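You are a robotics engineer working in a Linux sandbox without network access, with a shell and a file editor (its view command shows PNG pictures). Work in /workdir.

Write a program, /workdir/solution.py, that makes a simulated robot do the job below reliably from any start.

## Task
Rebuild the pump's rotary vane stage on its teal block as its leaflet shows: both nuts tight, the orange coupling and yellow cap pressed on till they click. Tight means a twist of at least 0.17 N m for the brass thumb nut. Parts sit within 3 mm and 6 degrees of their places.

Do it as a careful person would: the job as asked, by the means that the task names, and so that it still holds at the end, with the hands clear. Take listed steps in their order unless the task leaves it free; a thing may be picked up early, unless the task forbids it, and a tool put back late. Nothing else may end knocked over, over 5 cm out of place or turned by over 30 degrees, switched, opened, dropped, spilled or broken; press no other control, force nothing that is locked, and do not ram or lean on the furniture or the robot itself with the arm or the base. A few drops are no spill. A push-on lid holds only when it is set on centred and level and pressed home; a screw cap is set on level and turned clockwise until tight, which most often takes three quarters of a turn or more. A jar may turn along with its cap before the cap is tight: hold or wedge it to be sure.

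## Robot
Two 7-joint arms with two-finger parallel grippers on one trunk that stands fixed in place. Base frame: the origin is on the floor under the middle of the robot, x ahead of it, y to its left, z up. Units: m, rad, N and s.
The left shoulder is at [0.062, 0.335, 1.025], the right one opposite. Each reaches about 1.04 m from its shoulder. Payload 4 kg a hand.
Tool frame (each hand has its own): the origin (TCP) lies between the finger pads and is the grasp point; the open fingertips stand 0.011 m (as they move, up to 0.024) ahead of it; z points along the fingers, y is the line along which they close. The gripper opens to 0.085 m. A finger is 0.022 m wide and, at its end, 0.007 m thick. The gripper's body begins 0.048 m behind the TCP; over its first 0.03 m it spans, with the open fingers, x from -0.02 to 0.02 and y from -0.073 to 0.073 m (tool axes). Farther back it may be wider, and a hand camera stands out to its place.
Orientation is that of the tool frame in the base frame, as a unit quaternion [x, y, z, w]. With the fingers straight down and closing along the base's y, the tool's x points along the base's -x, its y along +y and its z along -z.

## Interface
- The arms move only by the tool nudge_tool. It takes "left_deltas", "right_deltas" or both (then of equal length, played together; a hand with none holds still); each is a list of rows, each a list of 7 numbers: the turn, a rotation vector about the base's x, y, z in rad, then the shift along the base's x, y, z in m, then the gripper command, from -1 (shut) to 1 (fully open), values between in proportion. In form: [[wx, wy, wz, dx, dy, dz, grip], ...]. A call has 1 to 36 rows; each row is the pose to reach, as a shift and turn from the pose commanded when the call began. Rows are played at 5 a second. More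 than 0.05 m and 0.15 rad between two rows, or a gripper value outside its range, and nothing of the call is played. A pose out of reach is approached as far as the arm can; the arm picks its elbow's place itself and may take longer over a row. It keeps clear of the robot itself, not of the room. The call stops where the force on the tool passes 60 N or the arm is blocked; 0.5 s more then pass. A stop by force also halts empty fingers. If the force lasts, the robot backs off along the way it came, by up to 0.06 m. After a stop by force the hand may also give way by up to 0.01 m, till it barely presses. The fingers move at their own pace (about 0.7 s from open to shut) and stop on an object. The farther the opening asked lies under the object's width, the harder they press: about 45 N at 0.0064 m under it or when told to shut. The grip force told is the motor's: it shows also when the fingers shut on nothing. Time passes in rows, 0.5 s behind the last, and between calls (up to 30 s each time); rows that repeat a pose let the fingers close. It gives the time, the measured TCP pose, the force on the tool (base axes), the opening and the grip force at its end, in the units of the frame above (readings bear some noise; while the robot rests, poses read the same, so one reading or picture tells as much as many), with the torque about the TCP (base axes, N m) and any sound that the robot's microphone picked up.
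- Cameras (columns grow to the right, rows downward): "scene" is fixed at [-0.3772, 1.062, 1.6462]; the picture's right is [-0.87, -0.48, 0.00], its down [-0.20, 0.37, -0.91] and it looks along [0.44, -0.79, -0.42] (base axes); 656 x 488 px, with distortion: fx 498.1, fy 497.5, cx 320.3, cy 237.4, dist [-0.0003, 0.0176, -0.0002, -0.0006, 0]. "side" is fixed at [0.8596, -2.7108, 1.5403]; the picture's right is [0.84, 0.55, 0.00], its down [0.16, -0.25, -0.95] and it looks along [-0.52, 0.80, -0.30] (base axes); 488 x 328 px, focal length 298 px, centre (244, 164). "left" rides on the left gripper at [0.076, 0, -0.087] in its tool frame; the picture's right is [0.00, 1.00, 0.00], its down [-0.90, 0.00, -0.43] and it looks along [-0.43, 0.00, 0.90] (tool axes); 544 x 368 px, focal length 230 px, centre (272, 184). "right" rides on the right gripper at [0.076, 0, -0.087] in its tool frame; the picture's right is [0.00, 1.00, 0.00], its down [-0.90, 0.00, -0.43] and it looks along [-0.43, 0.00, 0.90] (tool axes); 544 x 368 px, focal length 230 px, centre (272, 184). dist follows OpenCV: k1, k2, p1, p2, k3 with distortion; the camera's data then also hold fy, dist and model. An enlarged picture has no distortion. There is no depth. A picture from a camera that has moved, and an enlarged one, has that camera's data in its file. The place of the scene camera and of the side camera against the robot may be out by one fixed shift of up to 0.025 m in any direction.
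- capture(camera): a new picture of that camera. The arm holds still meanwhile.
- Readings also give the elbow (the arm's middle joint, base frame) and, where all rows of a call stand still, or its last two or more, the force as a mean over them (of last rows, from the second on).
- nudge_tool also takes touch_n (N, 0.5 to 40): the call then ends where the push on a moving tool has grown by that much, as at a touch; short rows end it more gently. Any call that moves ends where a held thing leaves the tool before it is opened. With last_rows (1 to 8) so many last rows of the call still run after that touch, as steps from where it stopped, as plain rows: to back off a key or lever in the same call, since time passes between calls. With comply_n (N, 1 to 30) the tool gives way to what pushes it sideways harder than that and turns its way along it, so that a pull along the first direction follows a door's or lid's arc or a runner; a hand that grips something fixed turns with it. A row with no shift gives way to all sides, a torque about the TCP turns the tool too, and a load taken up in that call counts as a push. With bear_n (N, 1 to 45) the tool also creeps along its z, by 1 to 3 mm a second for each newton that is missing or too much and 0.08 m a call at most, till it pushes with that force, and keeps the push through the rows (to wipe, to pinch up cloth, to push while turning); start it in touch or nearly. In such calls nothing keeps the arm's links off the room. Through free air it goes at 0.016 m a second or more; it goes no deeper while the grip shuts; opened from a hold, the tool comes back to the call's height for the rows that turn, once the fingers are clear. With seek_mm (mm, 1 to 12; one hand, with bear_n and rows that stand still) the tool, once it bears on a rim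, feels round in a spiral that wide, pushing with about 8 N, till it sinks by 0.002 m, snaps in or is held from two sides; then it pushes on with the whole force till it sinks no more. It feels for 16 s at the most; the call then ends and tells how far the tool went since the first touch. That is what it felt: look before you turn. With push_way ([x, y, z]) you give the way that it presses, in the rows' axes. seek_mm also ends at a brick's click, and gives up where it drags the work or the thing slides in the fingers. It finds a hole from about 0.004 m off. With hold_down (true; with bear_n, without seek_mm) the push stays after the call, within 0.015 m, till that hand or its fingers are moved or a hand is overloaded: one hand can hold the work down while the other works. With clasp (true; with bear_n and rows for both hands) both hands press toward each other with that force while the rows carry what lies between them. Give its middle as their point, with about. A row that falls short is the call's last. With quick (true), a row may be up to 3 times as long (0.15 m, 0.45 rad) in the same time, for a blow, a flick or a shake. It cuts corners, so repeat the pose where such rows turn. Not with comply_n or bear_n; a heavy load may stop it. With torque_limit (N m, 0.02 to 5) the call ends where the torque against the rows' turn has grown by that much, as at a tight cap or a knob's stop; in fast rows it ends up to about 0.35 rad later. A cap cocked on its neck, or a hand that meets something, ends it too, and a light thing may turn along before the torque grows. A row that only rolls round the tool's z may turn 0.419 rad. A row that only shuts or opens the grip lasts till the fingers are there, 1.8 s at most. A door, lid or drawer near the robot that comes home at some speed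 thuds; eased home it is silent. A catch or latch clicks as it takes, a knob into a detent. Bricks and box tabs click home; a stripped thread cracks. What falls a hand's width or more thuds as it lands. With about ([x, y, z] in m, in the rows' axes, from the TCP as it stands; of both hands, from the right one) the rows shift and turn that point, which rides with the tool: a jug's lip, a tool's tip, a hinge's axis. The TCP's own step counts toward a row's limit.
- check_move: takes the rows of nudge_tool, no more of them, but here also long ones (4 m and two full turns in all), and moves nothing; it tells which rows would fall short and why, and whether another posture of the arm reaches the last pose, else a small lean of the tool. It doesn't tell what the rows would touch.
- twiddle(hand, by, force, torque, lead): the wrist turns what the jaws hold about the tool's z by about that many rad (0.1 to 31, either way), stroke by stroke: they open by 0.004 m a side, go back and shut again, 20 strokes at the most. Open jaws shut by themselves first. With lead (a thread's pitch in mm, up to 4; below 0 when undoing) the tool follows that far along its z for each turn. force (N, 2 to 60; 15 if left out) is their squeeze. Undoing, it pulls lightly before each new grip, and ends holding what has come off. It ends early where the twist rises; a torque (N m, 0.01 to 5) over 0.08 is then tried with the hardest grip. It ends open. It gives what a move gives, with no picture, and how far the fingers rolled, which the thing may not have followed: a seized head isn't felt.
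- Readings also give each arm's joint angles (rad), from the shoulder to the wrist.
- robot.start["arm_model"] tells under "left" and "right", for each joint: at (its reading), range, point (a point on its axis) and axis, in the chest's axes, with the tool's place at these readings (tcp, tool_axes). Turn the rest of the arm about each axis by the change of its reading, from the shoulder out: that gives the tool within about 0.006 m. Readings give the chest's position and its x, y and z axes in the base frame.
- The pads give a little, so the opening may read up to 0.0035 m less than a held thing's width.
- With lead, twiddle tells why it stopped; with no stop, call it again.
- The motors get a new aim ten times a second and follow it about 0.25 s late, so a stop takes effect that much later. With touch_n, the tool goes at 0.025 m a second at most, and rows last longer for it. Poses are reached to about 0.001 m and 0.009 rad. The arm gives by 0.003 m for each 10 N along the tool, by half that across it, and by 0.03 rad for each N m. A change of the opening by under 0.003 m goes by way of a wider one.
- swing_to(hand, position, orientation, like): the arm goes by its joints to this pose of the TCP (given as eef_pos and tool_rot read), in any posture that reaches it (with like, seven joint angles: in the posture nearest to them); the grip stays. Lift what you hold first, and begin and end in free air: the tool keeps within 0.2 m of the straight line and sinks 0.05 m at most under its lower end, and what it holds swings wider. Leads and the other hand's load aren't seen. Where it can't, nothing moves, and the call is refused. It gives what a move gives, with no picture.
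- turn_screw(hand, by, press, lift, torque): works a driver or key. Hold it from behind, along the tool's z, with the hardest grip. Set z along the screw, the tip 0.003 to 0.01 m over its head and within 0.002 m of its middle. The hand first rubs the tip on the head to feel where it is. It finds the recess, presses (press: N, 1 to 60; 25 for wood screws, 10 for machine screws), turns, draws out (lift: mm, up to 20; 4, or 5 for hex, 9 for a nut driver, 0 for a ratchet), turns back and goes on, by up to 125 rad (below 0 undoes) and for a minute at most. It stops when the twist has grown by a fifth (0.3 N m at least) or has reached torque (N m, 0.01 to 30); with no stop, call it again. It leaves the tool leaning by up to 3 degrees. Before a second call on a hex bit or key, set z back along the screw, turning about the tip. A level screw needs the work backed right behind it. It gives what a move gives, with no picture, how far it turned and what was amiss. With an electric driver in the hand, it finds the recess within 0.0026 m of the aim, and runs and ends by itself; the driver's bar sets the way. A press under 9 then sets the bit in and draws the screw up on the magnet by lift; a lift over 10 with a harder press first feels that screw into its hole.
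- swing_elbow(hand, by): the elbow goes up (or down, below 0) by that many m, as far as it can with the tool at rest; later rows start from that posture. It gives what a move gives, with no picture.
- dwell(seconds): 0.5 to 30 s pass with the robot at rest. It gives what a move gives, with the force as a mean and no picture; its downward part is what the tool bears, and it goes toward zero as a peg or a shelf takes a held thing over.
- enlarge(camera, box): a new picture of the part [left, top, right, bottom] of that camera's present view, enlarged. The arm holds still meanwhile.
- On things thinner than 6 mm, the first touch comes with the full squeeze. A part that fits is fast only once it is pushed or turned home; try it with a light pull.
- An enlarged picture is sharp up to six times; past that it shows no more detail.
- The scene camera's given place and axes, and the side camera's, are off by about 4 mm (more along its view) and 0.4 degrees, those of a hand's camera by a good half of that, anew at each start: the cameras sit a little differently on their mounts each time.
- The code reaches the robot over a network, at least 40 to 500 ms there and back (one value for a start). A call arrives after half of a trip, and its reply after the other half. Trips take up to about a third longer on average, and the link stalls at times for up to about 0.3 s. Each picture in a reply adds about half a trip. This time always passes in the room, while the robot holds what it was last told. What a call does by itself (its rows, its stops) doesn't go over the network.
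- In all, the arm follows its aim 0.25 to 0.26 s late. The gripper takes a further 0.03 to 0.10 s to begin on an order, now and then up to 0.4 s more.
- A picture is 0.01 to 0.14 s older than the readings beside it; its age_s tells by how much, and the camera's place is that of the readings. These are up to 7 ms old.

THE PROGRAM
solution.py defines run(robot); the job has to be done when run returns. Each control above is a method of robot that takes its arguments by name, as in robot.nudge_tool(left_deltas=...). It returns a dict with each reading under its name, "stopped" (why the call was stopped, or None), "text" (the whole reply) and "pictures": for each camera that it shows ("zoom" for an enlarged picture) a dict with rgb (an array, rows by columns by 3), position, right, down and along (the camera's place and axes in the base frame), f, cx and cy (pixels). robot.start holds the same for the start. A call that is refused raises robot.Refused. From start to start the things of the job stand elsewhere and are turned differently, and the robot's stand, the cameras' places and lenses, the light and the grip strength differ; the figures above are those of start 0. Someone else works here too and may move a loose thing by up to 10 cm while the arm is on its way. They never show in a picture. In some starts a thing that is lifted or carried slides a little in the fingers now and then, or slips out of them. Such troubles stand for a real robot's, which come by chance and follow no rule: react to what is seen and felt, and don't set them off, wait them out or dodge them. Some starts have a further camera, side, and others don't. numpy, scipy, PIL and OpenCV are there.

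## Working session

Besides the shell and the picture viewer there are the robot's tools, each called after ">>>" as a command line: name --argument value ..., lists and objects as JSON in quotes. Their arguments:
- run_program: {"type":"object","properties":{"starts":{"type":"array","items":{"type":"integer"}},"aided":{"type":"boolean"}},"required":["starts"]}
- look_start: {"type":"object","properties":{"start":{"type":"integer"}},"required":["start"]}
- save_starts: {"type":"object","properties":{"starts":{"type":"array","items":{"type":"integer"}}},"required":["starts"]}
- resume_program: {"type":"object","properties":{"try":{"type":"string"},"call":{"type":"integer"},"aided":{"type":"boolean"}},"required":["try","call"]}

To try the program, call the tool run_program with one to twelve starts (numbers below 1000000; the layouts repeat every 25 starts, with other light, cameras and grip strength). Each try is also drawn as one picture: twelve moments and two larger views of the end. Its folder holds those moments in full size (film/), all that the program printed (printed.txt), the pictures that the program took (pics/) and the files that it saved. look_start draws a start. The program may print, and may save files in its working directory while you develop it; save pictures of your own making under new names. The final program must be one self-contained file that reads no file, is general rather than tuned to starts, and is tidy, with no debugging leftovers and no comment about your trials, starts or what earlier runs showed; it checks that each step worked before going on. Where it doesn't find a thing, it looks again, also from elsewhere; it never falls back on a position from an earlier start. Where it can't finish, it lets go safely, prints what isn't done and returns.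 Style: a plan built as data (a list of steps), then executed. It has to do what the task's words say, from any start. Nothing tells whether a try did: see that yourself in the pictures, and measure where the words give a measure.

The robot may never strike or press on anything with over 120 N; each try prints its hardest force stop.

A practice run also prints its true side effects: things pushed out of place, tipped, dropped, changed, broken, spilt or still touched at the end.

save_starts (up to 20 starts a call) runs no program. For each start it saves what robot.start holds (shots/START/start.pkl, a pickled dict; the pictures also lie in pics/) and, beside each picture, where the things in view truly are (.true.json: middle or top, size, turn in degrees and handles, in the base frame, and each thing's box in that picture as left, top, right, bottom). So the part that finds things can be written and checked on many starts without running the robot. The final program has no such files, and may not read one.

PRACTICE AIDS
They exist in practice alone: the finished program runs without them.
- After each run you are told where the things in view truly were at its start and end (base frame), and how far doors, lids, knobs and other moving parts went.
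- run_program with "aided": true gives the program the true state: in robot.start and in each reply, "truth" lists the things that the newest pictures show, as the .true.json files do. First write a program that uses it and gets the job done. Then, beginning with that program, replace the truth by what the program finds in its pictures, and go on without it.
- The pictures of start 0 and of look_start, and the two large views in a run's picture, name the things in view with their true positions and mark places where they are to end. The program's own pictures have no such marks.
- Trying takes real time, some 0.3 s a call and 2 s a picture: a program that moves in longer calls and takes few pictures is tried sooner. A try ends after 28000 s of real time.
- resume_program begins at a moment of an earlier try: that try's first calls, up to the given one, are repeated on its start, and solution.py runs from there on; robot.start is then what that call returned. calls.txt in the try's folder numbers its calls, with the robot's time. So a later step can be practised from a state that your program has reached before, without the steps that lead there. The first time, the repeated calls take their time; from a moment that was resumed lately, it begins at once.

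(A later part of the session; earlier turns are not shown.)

```bash
cd /workdir; cat src/50_bench.py src/70_plan.py
```

```text
# ---------------------------------------------------------------------------- finding things

GOOD_FIT, FAIR_FIT = 0.7, 0.6                       # to find a thing, and to see it where it is expected
BENCH_HEIGHTS = (0.75, 0.80, 0.70, 0.85, 0.65)      # where the block is sought till the table is measured
HEADROOM = 0.11                                     # above the table, for all that is carried across it
ELBOW_ROOM = 0.018                                  # round a thing that is put down
# Where to look, against the block: x, y, the hand's twist (degrees), the camera's distance.
LOOKOUTS = ((0, 0, 0, 0.43), (0.15, -0.12, 0, 0.4), (-0.16, 0, 0, 0.4), (0, 0, 70, 0.3), (0, 0.2, -40, 0.43),
            (0, 0, -70, 0.3), (-0.1, -0.34, -40, 0.43))


def seat(x, y, z):
    return frame(np.array([x, y, z]) * MM)


class Bench:
    """Where the things are, as far as the hand cameras have shown it."""

    def __init__(self, robot, kinds):
        self.arms = [Arm(robot, side) for side in ("left", "right")]
        self.block, self.stand = Thing(BLOCK), Thing(STAND)
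        self.things = [self.block, self.stand]
        self.things += [Thing(kind) for kind in sorted(kinds, key=lambda kind: -kind.shape.radius)]
        self.table = BENCH_HEIGHTS[0]
        self.ground = []                    # points at which things were seen to stand on the table
        self.mirages = []                   # what looked like a part from afar and was none from close by
        self.clutter = np.zeros((0, 3))     # points of the table at which something unknown showed

    @property
    def assembly(self):
        return [self.block] + [thing for thing in self.things if thing.fitted]

    def known(self, *but):
        return [thing for thing in self.things if thing.pose is not None and thing not in but]

    def loose(self, kind):
        return [thing for thing in self.things if thing.kind is kind and not thing.fitted]

    @staticmethod
    def move(things, motion):
        for thing in things:
            thing.move(motion)

    def settle(self, thing):
        """A thing that is all but on the table is on it."""
        gap = thing.corners[:, 2].min() - self.table
        thing.pose = raised(thing.pose, -gap if gap < 5 * MM else 0)

    # -- getting about

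    def park(self, arm):
        if not arm.parked:
            arm.travel(arm.home, self.table + 0.25)
            arm.parked = True

    def go_over(self, arm, goal):
        """Takes the hand to goal, or as far above it as keeps it clear of everything on the table."""
        for other in self.arms:
            if other is not arm:
                self.park(other)
        height = self.table + HEADROOM + arm.hang(arm.aim, goal)
        arm.travel(arm.drawn_in(raised(goal, max(0, height - goal[2, 3]))), height, 0.03 if arm.load else 0.04)

    def nearest_arms(self, point):
        return sorted(self.arms, key=lambda arm: abs(length((point - arm.shoulder)[:2]) - 0.5) + 0.12 * arm.parked)

    def visit(self, point, distance, twist=0.0, sight=15 * DEG, lean=0.0, arms=None):
        """Takes a camera to where it sees point; gives its arm, or None if none gets there."""
        for arm in arms or self.nearest_arms(point):
            pose = arm.vantage(point, distance, twist, sight, lean)
            if pose is not None:
                arm.opening = arm.opening if arm.load else WIDEST
                self.go_over(arm, pose)
                return arm
        return None

    def tour(self, thing, arms):
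        """Takes a camera to one side of the thing after another, those from which most of it shows first."""
        others, sides, visited = self.known(thing), [], []
        points = thing.corners[thing.corners[:, 2] > thing.middle[2]] + 0.5 * MM * UP
        for rank, arm in enumerate(arms):
            for twist in np.arange(-125, 126, 25) * DEG:
                pose = arm.vantage(thing.middle, 0.23, twist, 26 * DEG)
                if pose is not None:
                    eye = carry(pose, CAMERA[:3, 3])
                    ray = unit(eye - thing.middle)
                    hidden = np.any([other.hides(points, eye) for other in others], axis=0).mean()
                    slant = abs(ray @ thing.pose[:3, 1]) if thing.kind is VANE else length(ray[:2])
                    cost = 3 * hidden + 3 * abs(slant - 0.45) + 0.6 * rank + 0.1 * abs(twist - arm.twist(arm.aim))
                    sides.append((cost, arm, pose, ray))
        for _, arm, pose, ray in sorted(sides, key=lambda side: side[0]):
            if all(length(ray - other) > 0.4 for other in visited):
                visited.append(ray)
                arm.opening = WIDEST
                self.go_over(arm, pose)
                yield arm

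    def overviews(self, centre, hints=()):
        """Pictures of the table, first where hints point and then all round centre. Each has a twin."""
        lookouts = [(*(hint - centre)[:2], 0, 0.33) for hint in hints] + list(LOOKOUTS)
        for x, y, twist, distance in lookouts:
            point = np.array([centre[0] + x, centre[1] + y, self.table])
            arm = self.visit(point, distance, twist * DEG, 19 * DEG, 15 * DEG)
            if arm:
                twin = arm.view()
                aside = [arm.drawn_in(frame(side * arm.aim[:3, 1] * (1, 1, 0)) @ arm.aim) for side in (-0.06, 0.06)]
                arm.shift(min(aside, key=lambda pose: length(pose[:2, 3])), 0.02)
                view = arm.view()
                view.twin = twin
                yield view

    # -- looking

    def refit(self, arm, things, reach, span):
        """Takes a close look at things that move as one; tells whether they showed about where they were."""
        view, others = arm.close_up(things, reach + 3 * MM), self.known(*things)
        fit = fit_level(things, view, others, min(reach, 3 * MM), min(span, 3 * DEG))
        if fit.quality < 0.8 and reach > 3 * MM:
            wider = fit_level(things, view, others, reach, span)
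            fit = wider if wider.quality > fit.quality + 0.05 else fit
        if fit.quality >= FAIR_FIT:
            self.move(things, fit.motion)
        return fit.quality >= FAIR_FIT

    def explained(self, ghost, view, others):
        """Tells whether something that could be mistaken for this thing is known to be in the same line of sight."""
        rivals = [(other.middle, other.kind.shape.radius) for other in others + self.mirages
                  if other.kind not in (BLOCK, STAND) and (other.kind.colour or not other.fitted)]
        rivals += [(carry(self.block.pose, BOSS), 0.012)] if ghost.kind in (NUT, CAP, POPPET) else []
        ray = unit(ghost.middle - view.eye)
        return any(length(np.cross(middle - view.eye, ray)) < 0.6 * min(radius, ghost.kind.shape.radius)
                   for middle, radius in rivals)

    def judge(self, thing, pose, view, others, reach, sink):
        """How well the thing shows near this pose, whichever way round, and where."""
        kind, verdicts = thing.kind, []
        riders = moved(self.assembly[1:], inverse(thing.pose)) if thing is self.block and thing.pose is not None else []
        lying = Thing(kind, pose).lying
        span = 25 * DEG if lying else 90 * DEG if kind is ROTOR else 5 * DEG
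        for turn in range(0, 360, 90 if lying else 180 if kind.dot else 360):
            guess = about(carry(pose, kind.shape.middle), turn=turn * DEG * UP) @ pose
            things = moved([Thing(kind, np.eye(4))] + riders, guess)
            fit = fit_level(things, view, others, reach, span, sink)
            first, *rest = moved(things, fit.motion)
            fair = (view.shows(first.corners).mean() > 0.8 or view.arm.load) and not self.explained(first, view, others)
            verdicts.append((fit.quality * tint(first, view, others + rest) if fair else 0.0, first.pose))
        return max(verdicts, key=lambda verdict: verdict[0])

    def guesses(self, thing, view, others, sink):
        """Poses at which the thing may be, each with the fit that it takes to be sure of it.

        It may be where it last was, in the stand, or where the picture suggests. The latter has
        to show in the picture's twin as well, which the leaflet's drawings do not.
        """
        kind = thing.kind
        if thing.pose is not None:
            yield thing.pose, FAIR_FIT
        if self.stand in self.known(thing):
            others = list({self.stand, *others})
            yield from ((self.stand.pose @ seat(*berth), FAIR_FIT) for berth in kind.berths)
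        falls = (UPRIGHT,) if thing.last_seen is None else (UPRIGHT, *kind.falls)
        for level in BENCH_HEIGHTS if self.block.pose is None else [self.table]:
            poses = [landed(Thing(kind, pose), view.eye, others)
                     for fall in falls for pose in sweep(kind, kind.rest(fall), view, level, 12)]
            verdicts = [self.judge(thing, pose, view, others, 0.012, sink) for pose in poses
                        if thing is self.block or length(pose[:3, 3] - self.block.middle) < 0.55]
            if thing is not self.block:
                verdicts = [(min(merit, 1.2 * likeness(Thing(kind, pose), view.twin, others)), pose) for merit, pose in verdicts]
            verdicts.sort(key=lambda verdict: -verdict[0])
            yield from ((pose, GOOD_FIT) for merit, pose in verdicts[:4] if merit > 0.45)
            if thing.last_seen is not None:
                near = [pose for merit, pose in verdicts if 0.15 < merit <= 0.45 and length(pose[:2, 3] - thing.last_seen[:2]) < 0.12]
                yield from ((pose, GOOD_FIT) for pose in near[:2])

    def ways_to_lie(self, thing, view, others):
        """The verdicts on the thing's present pose and on the other ways in which it may lie in this close view."""
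        kind, level = thing.kind, max(self.table, thing.corners[:, 2].min())
        poses = [pose for fall in (UPRIGHT, *kind.falls) for pose in sweep(kind, kind.rest(fall), view, level, 1)]
        return [self.judge(thing, pose, view, others, 0.008, 2 * MM) for pose in (thing.pose, *poses)]

    def spot(self, thing, view, others):
        """Looks for the thing in an overview and in enlargements of it; tells whether it was found."""
        kind, astray = thing.kind, thing.last_seen is not None
        sink = 0.03 if self.block.pose is None else 2 * MM * astray
        for guess, enough in self.guesses(thing, view, others, sink):
            if view.shows(Thing(kind, guess).corners).mean() < (0.3 if view.arm.load else 0.8):
                continue
            close = view.arm.close_up([Thing(kind, guess)], 0.012)
            merit, pose = self.judge(thing, guess, close, others, 0.008, sink)
            if astray and 0.2 < merit < enough:
                _, pose = max(self.ways_to_lie(Thing(kind, pose), close, others), key=lambda verdict: verdict[0])
                ghosts = Thing(kind, pose), Thing(kind, fit_askew(Thing(kind, pose), [close], others))
                ghost, enough = max(ghosts, key=lambda ghost: likeness(ghost, close, others)), GOOD_FIT
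                merit, pose = likeness(ghost, close, others) * (likeness(ghost, view.twin, others) > 0.4), ghost.pose
            if merit >= enough:
                if thing is self.block and thing.pose is not None:
                    self.move(self.assembly, pose @ inverse(thing.pose))
                thing.pose = pose
                self.ground += [] if astray else [thing.middle[:2]]
                return True
        return False

    def find_block(self):
        hands = np.mean([arm.pose[:3, 3] for arm in self.arms], axis=0) + (0.08, 0, 0)
        for view in self.overviews(hands if self.block.pose is None else self.block.middle):
            if self.spot(self.block, view, []):
                self.table = self.block.pose[2, 3]
                return
        raise Trouble("the teal block does not show from anywhere")

    def check_block(self, arm):
        """Makes sure of the block's place from where the hand is, or else from elsewhere; tells whether it stayed."""
        if self.refit(arm, self.assembly, 0.005, 1.5 * DEG):
            return True
        if not self.spot(self.block, arm.view(), [arm.load] if arm.load else []):
            self.find_block()
        return False

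    def calibrate(self, arm):
        """Finds, once for each arm, how the camera sits on the hand, from pictures of the block from several sides."""
        if arm.calibrated:
            return
        sides = [(-90, 0, 10, 0.25), (-45, 25, 22, 0.3), (0, 0, 0, 0.2), (45, -15, 20, 0.25), (90, 0, 10, 0.22)]
        views, sightings = [], []
        for twist, lean, sight, distance in sides[::-1] if arm.twist(arm.aim) > 0 else sides:
            if self.visit(self.block.middle, distance, twist * DEG, sight * DEG, lean * DEG, [arm]):
                view, others = arm.close_up(self.assembly, 0.012), self.known(*self.assembly)
                fit = fit_level(self.assembly, view, others, 0.014, 2 * DEG, 6 * MM)
                if fit.quality < 0.55:
                    self.find_block()
                    raise Trouble("the block is no longer where it was")
                views.append(view)
                sightings.append((moved(self.assembly, fit.motion), others))
        if len(views) >= 3:
            arm.mount, pose = solve_mount(views, sightings, arm.mount)
            self.move(self.assembly, pose @ inverse(self.block.pose))
            self.table = pose[2, 3]
        arm.calibrated = True

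    def survey(self, kinds):
        """Looks anew for all that is loose, till things of these kinds are found; gives those that are not."""
        sure, missing = [], kinds
        hints = [thing.last_seen for thing in self.things if thing.pose is None and thing.last_seen is not None]
        for view in self.overviews(self.block.middle, hints):
            for thing in sorted(self.things, key=lambda thing: thing.last_seen is not None):
                if thing in sure or (thing.kind.berths and self.stand.pose is None and thing.last_seen is None):
                    continue
                if self.spot(thing, view, sure) or thing is self.block:
                    sure += self.assembly if thing is self.block else [thing]
                elif thing.pose is not None and view.shows(thing.corners).mean() > 0.8:
                    thing.lose()
            self.note_clutter(view)
            missing = list(Counter(kinds) - Counter(thing.kind for thing in sure if not thing.fitted))
            if not missing:
                break
        else:
            self.mirages.clear()
        for thing in sure:
            if thing.last_seen is not None and not thing.fitted:
                self.examine(thing)
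        return missing

    def examine(self, thing):
        """Finds from close by, and from two sides, how a thing lies that had gone astray."""
        kind, others = thing.kind, self.known(thing)
        arm = self.nearest_arms(thing.middle)[0]
        self.calibrate(arm)
        views = [arm.close_up([thing], 0.02) for _ in islice(self.tour(thing, [arm]), 2)]
        if not views:
            return
        verdicts = []
        for _, guess in self.ways_to_lie(thing, views[0], others):
            ghost = Thing(kind, guess)
            flat = refine([ghost], views, others, np.eye(4), np.array([0.01, 0.01, 0.003, 0, 0, 0.1])).motion @ ghost.pose
            for pose, favour in ((flat, 1.15), (fit_askew(ghost, views, others), 1.0)):
                verdicts.append((favour * sum(evidence(Thing(kind, pose), view, others) for view in views), pose))
        worth, pose = max(verdicts, key=lambda verdict: verdict[0])
        if worth > 0:
            thing.pose, thing.last_seen = pose, None
            self.settle(thing)
        else:
            self.mirages.append(Thing(kind, thing.pose))
            thing.pose = None

    def note_clutter(self, view):
        busy = length(view.grain(1.0))[::3, ::3] > 0.45
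        points = view.onto(3.0 * np.argwhere(busy)[:, ::-1], self.table)
        points = points[(length(points - self.block.middle) < 0.6) & view.shows(points, self.known(), 0.018)]
        kept = self.clutter[~view.shows(self.clutter)] if len(self.clutter) else self.clutter
        self.clutter = np.vstack([kept, points])

    # -- room for the hand

    def clearance(self, but):
        """A function that tells by how much the hand, in a pose and opened so far, clears all but one thing."""
        things = self.known(but)
        cloud = np.vstack([thing.cloud for thing in things])

        def gap(tool, opening):
            pieces = hand_pieces(round(opening / MM))
            points = carry(inverse(tool), cloud[length(cloud - tool[:3, 3]) < 0.17])
            corners = carry(tool, np.vstack([piece.corners for piece in pieces]))
            gaps = [piece.outside(points).min(initial=1.0) for piece in pieces]
            gaps += [thing.outside(corners).min() for thing in things
                     if length(thing.middle - tool[:3, 3]) < thing.kind.shape.radius + 0.17]
            return min(*gaps, corners[:, 2].min() - self.table + MM)
        return gap

    def risk(self, tool, opening):
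        """A cost for the hand being over something of unknown height: the lower, the higher."""
        near, count = self.clutter[length((self.clutter - tool[:3, 3] + 0.1 * tool[:3, 2])[:, :2]) < 0.22], 0
        for height, cost in ((0.025, 3.0), (0.07, 1.2), (0.135, 0), (0.2, 0), (0.27, 0)):
            points = carry(inverse(tool), near + height * UP)
            points = points[length(points[:, :2]) < 0.11]
            count += sum((piece.outside(points) < 4 * MM).sum() for piece in hand_pieces(round(opening / MM)))
            if count > 2 and cost:
                return cost
        return min(1.0, 0.2 + count / 50) if count > 2 else 0.0

    def way_out(self, thing):
        """A short level shift that takes the thing away from what is beside it, or else toward the robot."""
        around = cKDTree(np.vstack([self.clutter] + [other.cloud for other in self.known(thing)]))

        def room(way):
            gaps = [min(0.02, around.query(thing.cloud + share * way)[0].min()) for share in (0.2, 0.5, 1)]
            return sum(gaps) - 0.05 * length(thing.middle + way)
        return max((0.03 * pose[:3, 0] for pose in alike(np.eye(4), 0)), key=room)

    def free_places(self, thing, fall, arm):
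        """Poses in which the thing may lie so on bare table, between places where things stood.

        They are those of the three spots that suit the arm best. What is to topple gets room for that.
        """
        ground, others, rest = np.array(self.ground), self.known(thing), thing.kind.rest(fall)
        spots = np.vstack([(share * ground[:, None] + (1 - share) * ground).reshape(-1, 2) for share in (0.5, 0.25)])
        spots = np.insert(np.unique(np.round(spots / 0.015) * 0.015, axis=0), 2, self.table, axis=1)
        spots = spots[np.all([other.outside(spots + 5 * MM * UP) > 0 for other in others], axis=0)]
        taken = cKDTree(np.vstack([self.clutter] + [other.cloud for other in others])[:, :2])
        corners = carry(rest, thing.kind.shape.corners) / MM
        outline = hull(corners[:, :2], corners[:, :2] - np.outer(corners[:, 2], (fall in thing.kind.topples, 0)))
        footprint = np.vstack([spaced(loop(share * outline, 0), 0.012)[0] for share in (1, 0.4)])
        turns = np.arange(0, 360, 30) * DEG
        room = np.array([taken.query((spots[:, None] + carry(yawed(turn), footprint))[..., :2])[0].min(1) for turn in turns])
        awkward = np.maximum(0, abs(length((spots - arm.shoulder)[:, :2]) - 0.53) - 0.08)
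        cost = 20 * np.maximum(0, 0.05 - room).mean(0) + 8 * awkward + length(spots - thing.middle)
        best = [k for k in np.argsort(cost) if room[:, k].max() > ELBOW_ROOM][:3]
        return [yawed(turn, spots[k]) @ rest for k in best for turn in turns[room[:, k] > ELBOW_ROOM]]


# ---------------------------------------------------------------------------- the plan

@dataclass
class Step:
    words: str
    kind: Kind
    base: Kind              # the thing against which its seat is given
    seat: tuple             # mm
    entry: float            # mm above the seat at which the part first meets its guide
    short: float = 0.0      # mm above the seat at which the setting-on ends
    slides_home: bool = False   # once in its guide, it goes home by its own weight
    fasten: Callable = None


PLAN = [
    Step("stator over the studs", STATOR, BLOCK, (0, 0, 24), entry=45),
    Step("rotor into the stator", ROTOR, BLOCK, (0, SHAFT, 12), entry=41),
    Step("first vane into its slot", VANE, ROTOR, (14.3, 0, 12), entry=28, short=16, slides_home=True),
    Step("second vane into its slot", VANE, ROTOR, (-14.3, 0, 12), entry=28, short=16, slides_home=True),
    Step("cover on, red dot to red dot", COVER, BLOCK, (0, 0, 52), entry=32),
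    Step("first nut on and tight", NUT, BLOCK, (STUD, 0, 60), entry=9, short=6, fasten=Fitter.screw_tight),
    Step("second nut on and tight", NUT, BLOCK, (-STUD, 0, 60), entry=9, short=6, fasten=Fitter.screw_tight),
    Step("coupling pressed on the shaft", COUPLING, BLOCK, (0, SHAFT, 73), entry=11, short=5,
         fasten=Fitter.press_till_click),
    Step("strainer into IN", STRAINER, BLOCK, (-PORT, 0, 8), entry=16, slides_home=True),
    Step("poppet into OUT", POPPET, BLOCK, (PORT, 0, 26), entry=11, short=1, slides_home=True),
    Step("cap pressed on over the poppet", CAP, BLOCK, (PORT, 0, 24), entry=24, short=1,
         fasten=Fitter.press_till_click),
]


def run(robot):
    fitter, remaining = Fitter(robot, PLAN), list(PLAN)
    try:
        fitter.prepare()
        while remaining:
            fitter.perform(remaining[0])
            print(f"Done: {remaining.pop(0).words}")
    except Exception as trouble:
        print(f"Gave up: {trouble!r}")
        print("Not done: " + "; ".join(step.words for step in remaining))
        fitter.let_go()
    for arm in fitter.bench.arms:
        with suppress(Trouble):
            fitter.bench.park(arm)
```

```bash
cd /workdir; sed -n 1,290p src/60_fitter.py
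```

```text
# ---------------------------------------------------------------------------- handling things

TRIES = 9
PITCH = 1.0                                         # mm, of the studs
LEAST_TORQUE, MOST_TORQUE = 0.19, 0.25              # N m, for the thumb nuts
TORQUE_PER_SQUEEZE = 0.0092                         # N m per N: what the pads pass on to a nut without slipping
LEANS = np.array([0, 8, -8, 16, -16, 24, -24, 32, -32, 40]) * DEG
FALLEN = 20 * DEG                                   # a thing that is tilted by more counts as fallen
SPARE_TO_TAKE, SPARE_TO_LEAVE = 0.014, 0.008        # how much wider than the thing the fingers open
# How far (mm) the fingertips reach past the point that they pinch and stand beside it, the firmest first.
BITES = ((9, 0), (6, 0), (3, 0), (3, 5), (3, -5), (1.5, 7), (1.5, -7), (0.5, 9.5), (0.5, -9.5))


@dataclass
class Grasp:
    tool: np.ndarray        # the tool's pose in the thing's frame
    width: float
    cost: float
    spare: float = SPARE_TO_TAKE

    @property
    def opening(self):
        return self.width + self.spare


def proper_grasps(thing):
    """Ways to hold a thing from above such that the fingers stay clear of where it is to sit."""
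    kind = thing.kind
    for turn, lean, side, higher in product(np.arange(0, 360, 180 if kind.sided else 15) * DEG, LEANS,
                                            (-1, 1) if kind.aside else (0,), (0, 1.5)):
        tool = pointing(turn, lean)
        off = side * kind.aside if kind.aside else 8 * np.sin(lean)
        rise = (5 if kind.aside else 11) * abs(np.sin(lean)) + higher
        tip = carry(yawed(turn, (0, kind.hub, kind.floor)), (off, 0, rise)) * MM
        tool[:3, 3] = tip - fingertip(kind.width * MM) * tool[:3, 2]
        cant = abs((thing.pose @ tool)[2, 1])
        if cant < 0.7 and from_above([thing.pose], tool):
            yield Grasp(tool, kind.width * MM, abs(lean) * (2 if lean > 0 else 3) + 2 * cant + 0.6 * higher)


def pinches(thing):
    """Points at which a thing can be pinched, each with the line along which to close."""
    kind, axes = thing.kind, thing.pose[:3, :3].T
    for height in kind.waists:
        point = carry(thing.pose, height * MM * UP)
        if kind.sided or kind is COVER:
            yield from ((point, axis) for axis in axes[:2] if abs(axis[2]) < 0.7)
        elif abs(axes[2, 2]) < 0.95:
            yield point, unit(np.cross(UP, axes[2]))
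        else:
            yield from ((point, pose[:3, 1]) for pose in alike(thing.pose, 30 * DEG)[:6])
    if abs(axes[2, 2]) < 0.6:
        above = thing.corners[:, 2].max() - thing.middle[2]
        for rise in {max(0, above - depth) for depth in (0.013, 0.003)}:
            yield thing.middle + rise * unit(UP - axes[2, 2] * axes[2]), axes[2]


def flanks(points, margin):
    """The least and the most y of the points that the pads would meet; z is 0 at the fingertips."""
    between = points[(abs(points[:, 0]) < PAD / 2 + margin) & (points[:, 2] < margin), 1]
    return np.array([between.min(initial=1.0), between.max(initial=-1.0)])


def makeshift_grasps(thing):
    """Ways to hold a fallen or hemmed-in thing, so that it can be turned upright or brought into the open."""
    cloud = carry(thing.pose, np.vstack([piece.cloud(1.5 * MM) for piece in thing.kind.shape.pieces]))
    leans = np.array([0, 20, -20, 35, -30, -38, 45, 52, 60]) * DEG
    for (point, line), sign, lean, (rank, (past, beside)) in product(pinches(thing), (1, -1), leans, enumerate(BITES)):
        across = unit(np.cross(UP, sign * line))
        tips = frame(point)
        tips[:3, :3] = np.column_stack([across, sign * line, np.cross(across, sign * line)])
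        tips = tips @ frame(turn=(0, lean, 0)) @ frame((beside * MM, 0, past * MM))
        points = carry(inverse(tips), cloud)
        surely, perhaps = flanks(points, -0.4 * MM), flanks(points, 1.2 * MM)
        width = surely[1] - surely[0]
        if 0 < width < WIDEST - SPARE_TO_TAKE and abs(perhaps - surely).max() < MM:
            tool = tips @ frame((0, surely.mean(), -fingertip(width)))
            yield Grasp(inverse(thing.pose) @ tool, width, 0.35 * rank + lean ** 2)


def wall_grasps():
    """Ways to hold the stator with one finger in its bore, for when there is no room on one side of it."""
    inner, outer = np.sqrt(STATOR.shape.bore ** 2 - (PAD / 2) ** 2), STATOR.width / 2 * MM
    for turn, side, lean in product(np.array([0, 15, -15, 180, 195, 165]) * DEG, (1, -1), LEANS[:5]):
        tool = frame((0, side * (inner + outer) / 2, 20 * MM)) @ pointing(0, lean)
        yield Grasp(yawed(turn) @ tool @ frame((8 * MM - fingertip(outer - inner)) * UP), outer - inner,
                    4 * abs(lean) + abs(np.sin(turn)))


def all_grasps(thing, makeshift):
    """The proper grasps and, if asked, the others; each also with the fingers opened less, for narrow places."""
    grasps, handicap = list(proper_grasps(thing)), 1.5 * (tilt_of(thing.pose) <= FALLEN)
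    if makeshift:
        others = chain(makeshift_grasps(thing), wall_grasps() if thing.kind is STATOR and handicap else ())
        grasps += [replace(grasp, cost=grasp.cost + handicap) for grasp in others]
    return grasps + [replace(grasp, cost=grasp.cost + 0.9, spare=SPARE_TO_LEAVE) for grasp in grasps]


def from_above(poses, tool):
    """Tells whether the fingers point downward when the thing that they hold so is in these poses."""
    return bool(poses) and (poses[0] @ tool)[2, 2] < -0.45


def backed(tool, distance):
    """The tool's pose, taken as steeply upward as the pads can go past what lies between them."""
    return frame(distance * unit(UP - tool[2, 1] * tool[:3, 1])) @ tool


def edge_on(arm):
    """A vane that is held by its faces shows the camera too little to be measured."""
    return arm.load.kind is VANE and arm.width < 8 * MM


def centred(kind, hold):
    """A vane lies flat between the pads, which is surer than what the picture tells of it."""
    if kind is VANE:
        middle, face = carry(hold, kind.shape.middle), hold[:3, abs(hold[1, :3]).argmax()]
        return about(middle, (0, -middle[1], 0), np.cross(face, (0, np.sign(face[1]), 0))) @ hold
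    return hold


class Fitter:
    """Carries out the steps of a plan."""

    def __init__(self, robot, plan):
        self.kinds = [step.kind for step in plan]
        self.bench = Bench(robot, self.kinds)
        self.misses = []        # the tool's poses in grasps that failed

    def prepare(self):
        bench = self.bench
        bench.find_block()
        with suppress(Trouble):
            bench.calibrate(bench.nearest_arms(bench.block.middle)[0])
        for kind in bench.survey([STAND] + self.kinds):
            print(f"Not seen so far: {kind.name}")

    # -- choosing how

    def best_goal(self, arm, hold, width, goals, short, gap, limit=np.inf):
        """Of these poses for a thing held so, the cost of the one that suits the arm best, and that one."""
        back = inverse(hold)
        if not from_above(goals, back):
            return limit, None
        tools = [raised(goal @ back, short + 2 * MM) for goal in goals]
        strains = [arm.effort(tool) for tool in tools]
        best = limit, None
        for k in np.argsort(strains):
            if strains[k] >= best[0]:
                break
            room = gap(tools[k], width)
            room = min(room, gap(tools[k], width + SPARE_TO_LEAVE)) if room > MM else room
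            if room > MM:
                cost = strains[k] + max(0, 1 - room / (3.5 * MM)) + self.bench.risk(tools[k], width)
                best = min(best, (cost, goals[k]), key=lambda pair: pair[0])
        return best

    def times_missed(self, tool):
        return sum(length((tool - miss)[:3, 3]) < 0.015 and length(turn_between(tool, miss)) < 0.5 for miss in self.misses)

    def choose(self, thing, grasps, goals, short, most_risk=np.inf):
        """The arm and grasp that serve best to bring the thing to one of goals(arm), or None."""
        gap = self.bench.clearance(thing)
        wanted = {arm: goals(arm) for arm in self.bench.arms}
        options = [(grasp.cost + 0.15 * arm.parked + 0.1 * (not arm.calibrated) + arm.effort(thing.pose @ grasp.tool),
                    arm, grasp) for grasp in grasps for arm in wanted if from_above(wanted[arm], grasp.tool)]
        least, choice = np.inf, None
        for cost, arm, grasp in sorted(options, key=lambda option: option[0]):
            if cost >= least:
                break
            tool = thing.pose @ grasp.tool
            room = gap(tool, grasp.opening) + MM
            room = min(room, gap(tool, grasp.width) + MM) if room > 1.5 * MM else room
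            if room > 1.5 * MM:
                risk = self.bench.risk(tool, grasp.opening) + self.times_missed(tool)
                if risk > most_risk:
                    continue
                cost += max(0, 1 - room / (5 * MM)) + risk
                more, goal = self.best_goal(arm, inverse(grasp.tool), grasp.width, wanted[arm], short, gap, least - cost)
                if goal is not None:
                    least, choice = cost + more, (arm, grasp)
        return choice

    # -- taking and leaving

    def take(self, thing, arm, grasp):
        """Closes the fingers on the thing where it lies."""
        bench = self.bench
        bench.calibrate(arm)
        arm.opening, tool = grasp.opening, thing.pose @ grasp.tool
        hover = thing.corners[:, 2].max() - tool[2, 3] + 0.036
        self.misses.append(tool)
        try:
            bench.go_over(arm, backed(tool, hover))
        except Trouble as trouble:
            raise Gone(thing, f"cannot be reached: {trouble}") from trouble
        for reach, span, height in ((0.009, 8 * DEG, hover), (0.003, 4 * DEG, hover - 0.008)):
            was = replace(thing)
            if not bench.refit(arm, [thing], reach, span):
                raise Gone(thing, "does not show where it was")
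            tool = about(was.middle, thing.middle - was.middle, turn_between(was.pose, thing.pose) * UP) @ tool
            if not bench.risk(tool, arm.opening):
                arm.shift(backed(tool, height))
            elif not arm.feel(backed(tool, height), 5, 0.005):
                raise Gone(thing, "cannot be reached: the hand touched something beside it")
        if not arm.feel(tool, 5, 0.005):
            if (arm.pose - tool)[2, 3] > 2.5 * MM:
                raise Gone(thing, "cannot be reached: the open fingers touched something")
            arm.shift(raised(arm.aim, MM), free=False)
        arm.grip(0)
        found = arm.width
        if not -3.5 * MM < found - grasp.width < 2 * MM:
            arm.grip(max(grasp.opening, found + SPARE_TO_LEAVE))
            raise Gone(thing, f"is not between the fingers, which shut to {found / MM:.0f} mm")
        self.misses.pop()
        view = arm.close_up([thing], 0.006)
        arm.load = thing
        if not edge_on(arm):
            bench.move([thing], fit_level([thing], view, bench.known(thing), 0.002, 3 * DEG).motion)
        arm.hold = centred(thing.kind, inverse(view.tool) @ thing.pose)

    def check_hold(self, arm):
        """Measures how the load sits in the fingers; tells whether that is as it was.

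        That it has slid down or swung round is believed only if the picture clearly says so; the
        fewer of its edges show, the clearer that has to be.
        """
        if edge_on(arm):
            return True
        thing, before = arm.load, arm.hold
        view, others = arm.close_up([thing], 0.01), self.bench.known(thing)
        axes, doubt = view.tool[:3, :3], 8 / max(len(view.edges([thing], others)[0]), 1)
        slack = np.array([0.4 * MM, 0.3 * MM, 0.3 * MM, 0.005, 0.01, 0.03 if thing.kind.period else 0])

        def rated(motion, handicap):
            fit = refine(moved([thing], motion), [view], others, np.eye(4), slack, axes, (5, 3, 2, 2))
            return Fit(fit.motion @ motion, fit.quality - handicap)

        fits = [rated(np.eye(4), 0)]
        if fits[0].quality < 0.95 - doubt:
            spun = search([thing], view, others, MM, spins(4 * DEG if thing.kind.period else 0, 0.5 * DEG))
            swung = search([thing], view, others, 0.008, np.outer(np.arange(-24, 25, 3) * DEG, axes[:, 1]), axes.T[::2])
            fits += [rated(spun, 0.02 + doubt), rated(swung, 0.12 + 2 * doubt)]
            fits += [rated(frame(-slide * MM * UP), 0.04 + doubt) for slide in range(-5, 22, 2)]
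        fit = max(fits, key=lambda fit: fit.quality)
        if fit.quality < 0.42 - doubt:
            raise Trouble(f"the {thing.kind.name} does not show in the fingers as it should")
        arm.hold = centred(thing.kind, inverse(view.tool) @ fit.motion @ thing.pose)
        corners = thing.kind.shape.corners
        return length(carry(arm.hold, corners) - carry(before, corners)).max() < 1.5 * MM

    def lift(self, arm, height):
        """Draws the load straight up, but does not pull on what is stuck."""
        goal = arm.drawn_in(raised(arm.aim, height))
        if not any(arm.feel(goal, 12, 0.005) for _ in range(3)):
            raise Trouble(f"the {arm.load.kind.name} does not come up")

    def lower(self, arm, goal, short):
        """Lowers the load toward goal, till it is short of it or sticks; gives the height that is left."""
        tool, left = goal @ inverse(arm.hold), np.inf
        for force in (5, 7, 9, 9, 9, 9):
            arrived = arm.feel(raised(tool, short - MM), force, 0.003)
            before, left = left, (arm.pose - tool)[2, 3] - short
            if arrived or left < 1.2 * MM or before - left < 0.4 * MM:
                break
        if left > 2.2 * MM and self.check_hold(arm):
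            arm.play([arm.aim] * 2, False, bear_n=10, seek_mm=3, push_way=[0, 0, -1])
            left = (arm.pose - tool)[2, 3] - short
        return left

    def release(self, arm, lengthwise=False):
        arm.load = None
        arm.grip(arm.width + SPARE_TO_LEAVE)
        arm.shift(arm.drawn_in(arm.aim @ frame(-0.045 * UP) if lengthwise else backed(arm.aim, 0.045)), 0.01)

    def on_table(self, thing, fall, arm):
        """Poses in which the thing may be put down; if it is to lie, so that the hand gets at it from its top."""
        poses = self.bench.free_places(thing, fall, arm)
        if fall in (UPRIGHT, ON_HEAD) or thing.kind in (STATOR, COVER):
            return poses
        return [pose for pose in poses if arm.strain(frame(pose[:3, 3]) @ pointing(bearing(-pose[:, 2]), 55 * DEG)) < 1]

    def set_down(self, arm):
        """Puts the load on the table, as near to upright as the hand allows."""
        bench, thing = self.bench, arm.load
        for fall in thing.kind.landings:
            _, goal = self.best_goal(arm, arm.hold, arm.width, self.on_table(thing, fall, arm), 2 * MM,
                                     bench.clearance(thing))
            if goal is not None:
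```

```bash
cd /workdir; sed -n 291,560p src/60_fitter.py; cat dev/t24.py dev/t25.py; cat dev/build.sh dev/ed.py
```

```text
                break
        else:
            raise Trouble(f"there is no place to put the {thing.kind.name} down")
        bench.go_over(arm, goal @ inverse(arm.hold))
        for height in (0.015, -0.003):
            with suppress(Trouble):
                self.check_hold(arm)
            if not arm.feel(raised(goal @ inverse(arm.hold), height), 4, 0.004 if height > 0 else 0.002):
                break
        self.release(arm, fall != UPRIGHT)
        thing.pose = goal
        if fall != UPRIGHT:
            thing.last_seen = thing.middle
            bench.examine(thing)

    def drag_clear(self, thing):
        """Slides a thing that cannot be pinched toward open table, with the shut fingertips on top of it."""
        bench, corners = self.bench, thing.corners
        gap, way = bench.clearance(thing), bench.way_out(thing)
        top = corners[corners[:, 2] > corners[:, 2].max() - MM].mean(0)
        for share, lean, turn, arm in product((0, 0.15, 0.3), LEANS, range(0, 360, 15), bench.nearest_arms(top)):
            tool = frame(top + share * way) @ pointing(turn * DEG, lean) @ frame(-fingertip(0) * UP)
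            if all(arm.effort(pose) < 1 and gap(pose, 0) > MM for pose in (tool, frame(way) @ tool)):
                bench.calibrate(arm)
                arm.opening = 0.0
                bench.go_over(arm, raised(tool, 0.03))
                arm.feel(raised(tool, -2 * MM), 3, 0.003)
                if (arm.pose - tool)[2, 3] < 4 * MM:
                    arm.play(arm.line(frame(way) @ arm.aim, 0.002), False, bear_n=3, push_way=[0, 0, -1])
                arm.shift(arm.drawn_in(raised(arm.aim, 0.05)))
                return

    def let_go(self):
        """After trouble, puts down what a hand still holds."""
        for arm in self.bench.arms:
            try:
                if arm.load:
                    self.lift(arm, max(0.005, self.bench.table + HEADROOM - arm.load.corners[:, 2].min()))
                    self.set_down(arm)
            except Trouble as trouble:
                print(f"  {trouble}")
                with suppress(Trouble):
                    if arm.load:
                        arm.feel(raised(arm.aim, self.bench.table - arm.load.corners[:, 2].min()), 4, 0.005)
                        arm.load.lose()
                        self.release(arm)

    # -- fastening

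    def screw_tight(self, arm, place):
        """Runs the held nut down its stud till the twist is reached; tells whether it was."""
        if tilt_of(arm.pose @ FINGERS_DOWN) > 1.5 * DEG or length(arm.hold[:2, 3]) > 2 * MM:
            return False
        torque = min(MOST_TORQUE, TORQUE_PER_SQUEEZE * float(arm.reading("gripper_force")))
        height, arm.load = (arm.load.pose - place)[2, 3], None
        for _ in range(8):
            reply = arm.call("twiddle", hand=arm.side, by=25, force=20, torque=max(torque, LEAST_TORQUE), lead=PITCH)
            height -= reply["fingers rolled"] / (2 * np.pi) * PITCH * MM
            if reply["stopped"] and height > 3 * MM:
                print("  the nut binds before it is down; it is turned back")
                reply = arm.call("twiddle", hand=arm.side, by=-2 * np.pi, force=20, lead=-PITCH) | {"stopped": None}
                height += PITCH * MM
            arm.rebase()
            if reply["stopped"]:
                return "torque asked" in reply["stopped"]
            torque -= 0.012 * (height < 0)
            arm.grip(NUT.width * MM + SPARE_TO_LEAVE)
            over = place[:3, 3] + (max(height, 0) + NUT.floor * MM + fingertip(NUT.width * MM)) * UP
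            arm.shift(frame(over) @ pointing(heading_of(arm.aim)))
        return False

    def press_till_click(self, arm, place):
        """Presses the held part down, harder and harder, till it is heard to click; tells whether it was."""
        for force in (13, 17, 21):
            if not arm.clicks:
                arm.play([arm.aim] * 8, False, bear_n=force, push_way=[float(part) for part in -place[:3, 2]])
        return arm.clicks > 0

    # -- one step

    def place_of(self, step):
        base = next(thing for thing in self.bench.assembly if thing.kind is step.base)
        return base.pose @ seat(*step.seat)

    def ways_in(self, step):
        """Poses in which the part may be set on, and how far short of them it may be let go, the best first."""
        place, kind = self.place_of(step), step.kind
        yield alike(place, kind.period), step.short * MM
        if step.slides_home:
            yield alike(place, kind.period), (step.entry - 5) * MM
        if kind is ROTOR:
            yield alike(place, 0), 0.0

    def locate(self, kind):
        """A loose thing of this kind; those whose places are not known are looked for."""
        bench = self.bench
        loose = bench.loose(kind)
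        if any(thing.pose is None for thing in loose):
            for thing in loose:
                if thing.pose is None and thing.last_seen is None:
                    thing.last_seen = bench.block.middle
            bench.survey([kind] * len(loose))
        found = [thing for thing in loose if thing.pose is not None]
        if not found:
            raise Trouble(f"no {kind.name} shows from anywhere")
        return min(found, key=lambda thing: length(thing.middle - bench.block.middle))

    def next_move(self, step, thing):
        """How to take the part: the arm, the grasp, and whether it can go in like that or has to be put down."""
        kind, tilt = thing.kind, tilt_of(thing.pose)
        grasps = lru_cache(partial(all_grasps, thing))
        direct = [(lambda arm, goals=goals: goals, short, True) for goals, short in self.ways_in(step)]
        upright, *lying = [(partial(self.on_table, thing, fall), 0.0, False) for fall in kind.landings]
        stands_first = tilt > 30 * DEG and kind not in (ROTOR, POPPET)
        moves = ([upright] + direct if stands_first else direct + [upright]) + lying
        for most_risk, (goals, short, goes_in) in product((1.1, np.inf), moves):
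            choice = self.choose(thing, grasps(tilt > FALLEN or not goes_in), goals, short, most_risk)
            if choice:
                return *choice, goes_in
        return None

    def fetch(self, step):
        """Takes a part up in a way that lets it be fitted; gives the arm that holds it."""
        thing = self.locate(step.kind)
        for _ in range(5):
            move = self.next_move(step, thing)
            if move is None:
                self.drag_clear(thing)
                raise Gone(thing, "lay where no hand could pinch it")
            arm, grasp, goes_in = move
            self.take(thing, arm, grasp)
            self.lift(arm, 0.022)
            if goes_in:
                return arm
            self.set_down(arm)
            thing = self.locate(step.kind) if thing.pose is None else thing
        raise Gone(thing, "cannot be taken in a way that lets it go in")

    def line_up(self, arm, step):
        """Brings the load just over its place; gives the pose it is to have there and how far short to stop."""
        bench, entry = self.bench, step.entry * MM
        for _ in range(5):
            for goals, short in self.ways_in(step):
                _, goal = self.best_goal(arm, arm.hold, arm.width, goals, short + MM, bench.clearance(arm.load))
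                if goal is not None:
                    break
            else:
                break
            turn = inverse(self.place_of(step)) @ goal
            if length((goal @ inverse(arm.hold) - arm.aim)[:2, 3]) > 0.01 or length(turn_between(arm.load.pose, goal)) > 0.6:
                bench.go_over(arm, raised(goal @ inverse(arm.hold), entry + 0.02))
            if not self.check_hold(arm) or not bench.check_block(arm):
                continue
            arm.shift(raised(self.place_of(step) @ turn @ inverse(arm.hold), entry + 0.016))
            if not bench.check_block(arm):
                continue
            goal = self.place_of(step) @ turn
            for height in (0.009, 0.004):
                arm.shift(raised(goal @ inverse(arm.hold), entry + height))
            if self.check_hold(arm):
                arm.shift(raised(goal @ inverse(arm.hold), entry + 0.002))
                return goal, short
        raise Trouble(f"the {step.kind.name} cannot be lined up with its place as it is held")

    def insert(self, arm, step):
        """Sets the load on its place; if it sticks on the way, it is drawn out and lined up anew."""
        for _ in range(3):
            goal, short = self.line_up(arm, step)
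            left = self.lower(arm, goal, short)
            if left < 2.2 * MM:
                return
            print(f"  the {step.kind.name} stopped {left / MM:.0f} mm short")
            self.lift(arm, max(0, step.entry * MM - short - left) + 0.012)
        raise Trouble(f"the {step.kind.name} does not go in")

    def sighting(self, arm, step, others):
        """The pose against its place in which the step's part shows there, or None if it does not."""
        kind, place = step.kind, self.place_of(step)
        ghosts = [Thing(kind, raised(place, height * MM)) for height in np.arange(0, step.entry + 2, 3)]
        view, merits = arm.close_up(ghosts, 0.005), []
        turns = spins(90 * DEG if kind is ROTOR else 0, 4 * DEG)
        slack = np.array([(3 if kind is VANE else 0.4) * MM, 0.4 * MM, 2 * MM, 0.01, 0.01, 0.5 if kind.period else 0])
        for ghost in ghosts:
            motion = search([ghost], view, others, MM, turns, place[:3, :2].T * slack[:2, None] / MM)
            fit = refine([ghost], [view], others, motion, slack, place[:3, :3], (4, 3, 2, 2))
            ghost.pose = fit.motion @ ghost.pose
            merits.append(fit.quality * tint(ghost, view, others))
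            if merits[-1] > 0.88:
                break
        return inverse(place) @ ghosts[np.argmax(merits)].pose if max(merits) >= FAIR_FIT else None

    def inspect(self, arm, step, thing):
        """Looks at the step's place, from up to three sides; tells whether the part sits right.

        The thing gets the pose in which it shows there, or none if it is not there at all.
        """
        bench, kind, offs = self.bench, step.kind, []
        most_height, most_turn = (5 * MM, 7 * DEG) if kind is VANE else (2.5 * MM, 3 * DEG)
        arms = [arm] if arm else bench.nearest_arms(bench.block.middle)
        thing.pose = self.place_of(step)
        for looker in islice(chain([arm] if arm and kind is not VANE else [], bench.tour(thing, arms)), 3 if arm else 2):
            bench.check_block(looker)
            off = self.sighting(looker, step, bench.known(thing))
            if off is not None:
                turn = wrap(bearing(off[:, 0]), kind.period) if kind.period else 0.0
                if abs(off[2, 3]) < most_height and tilt_of(off) < 3 * DEG and abs(turn) < most_turn:
                    thing.pose = self.place_of(step) @ yawed(turn, (*off[:2, 3], 0))
                    return True
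                offs.append(off)
                if len(offs) == 2:
                    break
        thing.pose = self.place_of(step) @ offs[-1] if offs else None
        return False

    def finish(self, arm, step, thing):
        """Goes over a part till it is seen to sit right and has been fastened; tells whether it is there at all."""
        kind, fastened = step.kind, not step.fasten
        for _ in range(4):
            if arm:
                fastened = not step.fasten or step.fasten(self, arm, self.place_of(step))
                thing.last_seen = thing.middle
                self.release(arm)
            if self.inspect(arm, step, thing) and fastened:
                thing.fitted = True
                return True
            if thing.pose is None:
                return False
            place = self.place_of(step)
            goal = min(alike(place, kind.period or DEG), key=lambda pose: np.linalg.norm(pose - thing.pose))
            grasps = [grasp for grasp in proper_grasps(thing) if kind is not NUT or grasp.cost < 0.1]
            choice = self.choose(thing, grasps, lambda arm: [goal], step.short * MM)
            if choice is None:
                break
            arm = choice[0]
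            self.take(thing, *choice)
            if kind.period or (thing.pose - place)[2, 3] > (step.short + 2) * MM:
                self.lower(arm, goal, step.short * MM)
        if arm and arm.load:
            self.release(arm)
        raise Trouble(f"the {kind.name} is on its place, but " + ("does not sit right" if fastened else "is not fastened"))

    def perform(self, step):
        bench = self.bench
        for arm in bench.arms:
            arm.clicks = 0
        for _ in range(TRIES):
            try:
                near = [thing for thing in bench.loose(step.kind) if thing.may_be_at(self.place_of(step))]
                if near and self.finish(None, step, near[0]):
                    return
                arm = self.fetch(step)
                self.insert(arm, step)
                if self.finish(arm, step, arm.load):
                    return
                print(f"  the {step.kind.name} does not show on its place")
            except Trouble as trouble:
                print(f"  {trouble}")
                self.let_go()
        raise Trouble(f"{TRIES} tries did not do it")

from off import *
import time
np.set_printoptions(precision=2,suppress=True,linewidth=200)
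kinds={k.name:k for k in NAMES.values()}
def coverage(ghosts, view, others):
    pixels = view.project(np.vstack([ghost.corners for ghost in ghosts]))
    grid = np.array(list(product(*np.linspace(pixels.min(0), pixels.max(0), 70).T)))
    points = view.onto(grid, min(ghost.corners[:, 2].max() for ghost in ghosts) - 0.3 * MM)
    points = points[view.shows(points + 2 * MM * unit(view.eye - points), others)]
    covered = np.array([ghost.hides(points, view.eye) for ghost in ghosts])
    coloured = (view.sample(view.mask(ghosts[0].kind.colour), view.project(points)[None])[0] > 0.5) & covered.any(0)
    return (covered & coloured).sum(1) / np.maximum((covered | coloured).sum(1), 1)
ims=[];rows=[]; t0=time.time()
for run,n,mount,width,things,p in pickle.load(open('tmp/vanes.pkl','rb')):
    a=PicArm(); a.mount=mount; a.width=width; view=View(p,a)
    T=[Thing(kinds[k],pose,fit) for k,pose,fit,_ in things if pose is not None]
    others=[t for t in T if t.fitted or t.kind is BLOCK]
    step=PLAN[2+sum(t.kind is VANE for t in others)]; place=next(t for t in others if t.kind is ROTOR).pose@seat(*step.seat)
    offs=list(product(np.arange(-3,3.6,.5),(0,),range(0,30,3)))
    ghosts = [Thing(VANE, place@seat(*o)) for o in offs]
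    c=coverage(ghosts,view,others); k=c.argmax()
    rows.append((c[k],f'{run} {n} x {offs[k][0]} h {offs[k][2]} raised {c[np.array(offs)[:,2]>5].max():.2f}',view,ghosts[k],offs[k][2],abs(step.seat[0]+offs[k][0])))
print((time.time()-t0)/len(rows))
rows.sort(key=lambda r:r[0]); print([round(float(r[0]),2) for r in rows[:8]]); rows=rows[6:]
for r in rows[:12]: print(f'{r[0]:.2f}',r[1])
print(np.percentile([r[0] for r in rows],[5,10,25,50]),Counter(r[4] for r in rows),sorted(Counter(round(float(r[5]),1) for r in rows).items()))
for r in rows[:6]:
    im=overlay(r[2],[r[3]],r[1][:34]); im[cv2.resize(r[2].mask('brown'),(544,368))>.5]//=np.array([1,4,1],np.uint8); ims.append(im)
montage(ims)
from off import *
import os
np.set_printoptions(precision=1,suppress=True,linewidth=200)
kinds={k.name:k for k in NAMES.values()}
def coverage(ghosts, view, others):
    pixels = view.project(np.vstack([ghost.corners for ghost in ghosts]))
    grid = np.array(list(product(*np.linspace(pixels.min(0), pixels.max(0), 100).T)))
    points = view.onto(grid, min(ghost.corners[:, 2].max() for ghost in ghosts) - 0.3 * MM)
    points = points[view.shows(points + 2 * MM * unit(view.eye - points), others)]
    covered = np.array([ghost.hides(points, view.eye) for ghost in ghosts])
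    coloured = (view.sample(view.mask(ghosts[0].kind.colour), view.project(points)[None])[0] > 0.5) & covered.any(0)
    return (covered & coloured).sum(1) / np.maximum((covered | coloured).sum(1), 1)
def meas(view,rotor,sg,others):
    xs=np.arange(11,18,.2); c=coverage([Thing(VANE,rotor@seat(sg*x,0,12)) for x in xs],view,others)
    return xs[c>c.max()-0.01].mean() if c.max()>.5 else np.nan
rows=[]
for d in sorted(glob.glob('/workdir/runs/'+sys.argv[1]+'_start*')):
    if not os.path.exists(d+'/snaps.pkl'): continue
    ns=[int(l[1:].split()[0]) for l in open(d+'/dev.txt') if 'INSPECT vane' in l]
    if not ns: continue
    P=Past(os.path.basename(d)); seen=set(); first=None
    for n in ns:
        f,arm,view=P.at(n); b=f.bench; k=sum(t.kind is VANE for t in b.assembly); sg=1-2*k
        if k in seen: continue
        others=[t for t in b.assembly if t.kind is not VANE]; rotor=next(t for t in others if t.kind is ROTOR).pose
        x=meas(view,rotor,sg,others)
        if np.isnan(x): continue
        seen.add(k)
        m=[j for j in P.S if j<n and P.S[j]['load'] is not None]
        if not m: continue
        m=max(m); f2,a2,v2=P.at(m); r2=next(t for t in f2.bench.assembly if t.kind is ROTOR).pose
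        side=a2.side; rel=next(j for j in range(m+1,n) if P.L[j][1]=='nudge_tool' and P.L[j][3][side+'_width']>.008)
        r=P.L[rel-1][3]; T=frame(np.array(r[side+'_eef_pos'])+v2.tool[:3,3]-a2.reading('eef_pos'),Rotation.from_quat(r[side+'_tool_rot']).as_rotvec())
        Q=yawed(np.pi*k)@inverse(r2); V=Q@T@a2.hold; TT=Q@T
        rows.append([os.path.basename(d),k,x,V[0,3]/MM,V[2,3]/MM-12,np.arcsin(V[0,2])/DEG,np.arcsin(-TT[0,2])/DEG,np.sign(TT[0,0]),np.nan])
        if k==0: first=rows[-1]
        elif first: first[-1]=meas(view,rotor,1,others)
pickle.dump(rows,open('tmp/vrows.pkl','wb'))
print('x_final x_release short tilt lean_out cam_out again')
A=np.array([r[2:] for r in rows])
for cam in (-1,1):
  for ln in sorted({round(a/8)*8 for a in A[:,4]}):
    s=A[(A[:,5]==cam)&(abs(A[:,4]-ln)<4)]
    if len(s): print('cam',cam,'lean',ln,'final',np.sort(s[:,0]),'rel',s[:,1].mean().round(1),s[:,1].std().round(1),'short',set(s[:,2].round().astype(int).tolist()))
g=~np.isnan(A[:,6]); print('again diff',np.sort(A[g,6]-A[g,0]))
print(np.round(np.corrcoef(A[:,:5].T)[0],2)*10)
#!/bin/bash
# build.sh [RUNFOLDER CALL]
cd /workdir; cat src/*.py dev/rec.py dev/hooks.py > solution.py
[ -n "$1" ] && echo "_REPLAY=('/workdir/runs/$1',$2)" >> solution.py
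python -m pyflakes solution.py 2>/dev/null; python -c "import runpy; runpy.run_path('solution.py')"; date
def sub(p,*pairs):
    p='/workdir/src/'+p; s=open(p).read()
    for a,b in pairs:
        assert a in s,(p,a[:70])
        s=s.replace(a,b)
    open(p,'w').write(s)
def func(p,name,new):
    """replace def name (any indent) up to the next def/comment/class of the same or lower indent"""
    import re
    p='/workdir/src/'+p; s=open(p).read()
    m=re.search(r'^( *)def '+name+r'\(',s,re.M); assert m,name
    n=len(m.group(1)); e=re.compile(r'\n\n+(?= {0,%d}\S)|\n*\Z'%n).search(s,m.end())
    open(p,'w').write(s[:m.start()]+new.strip('\n')+s[e.start():])
```

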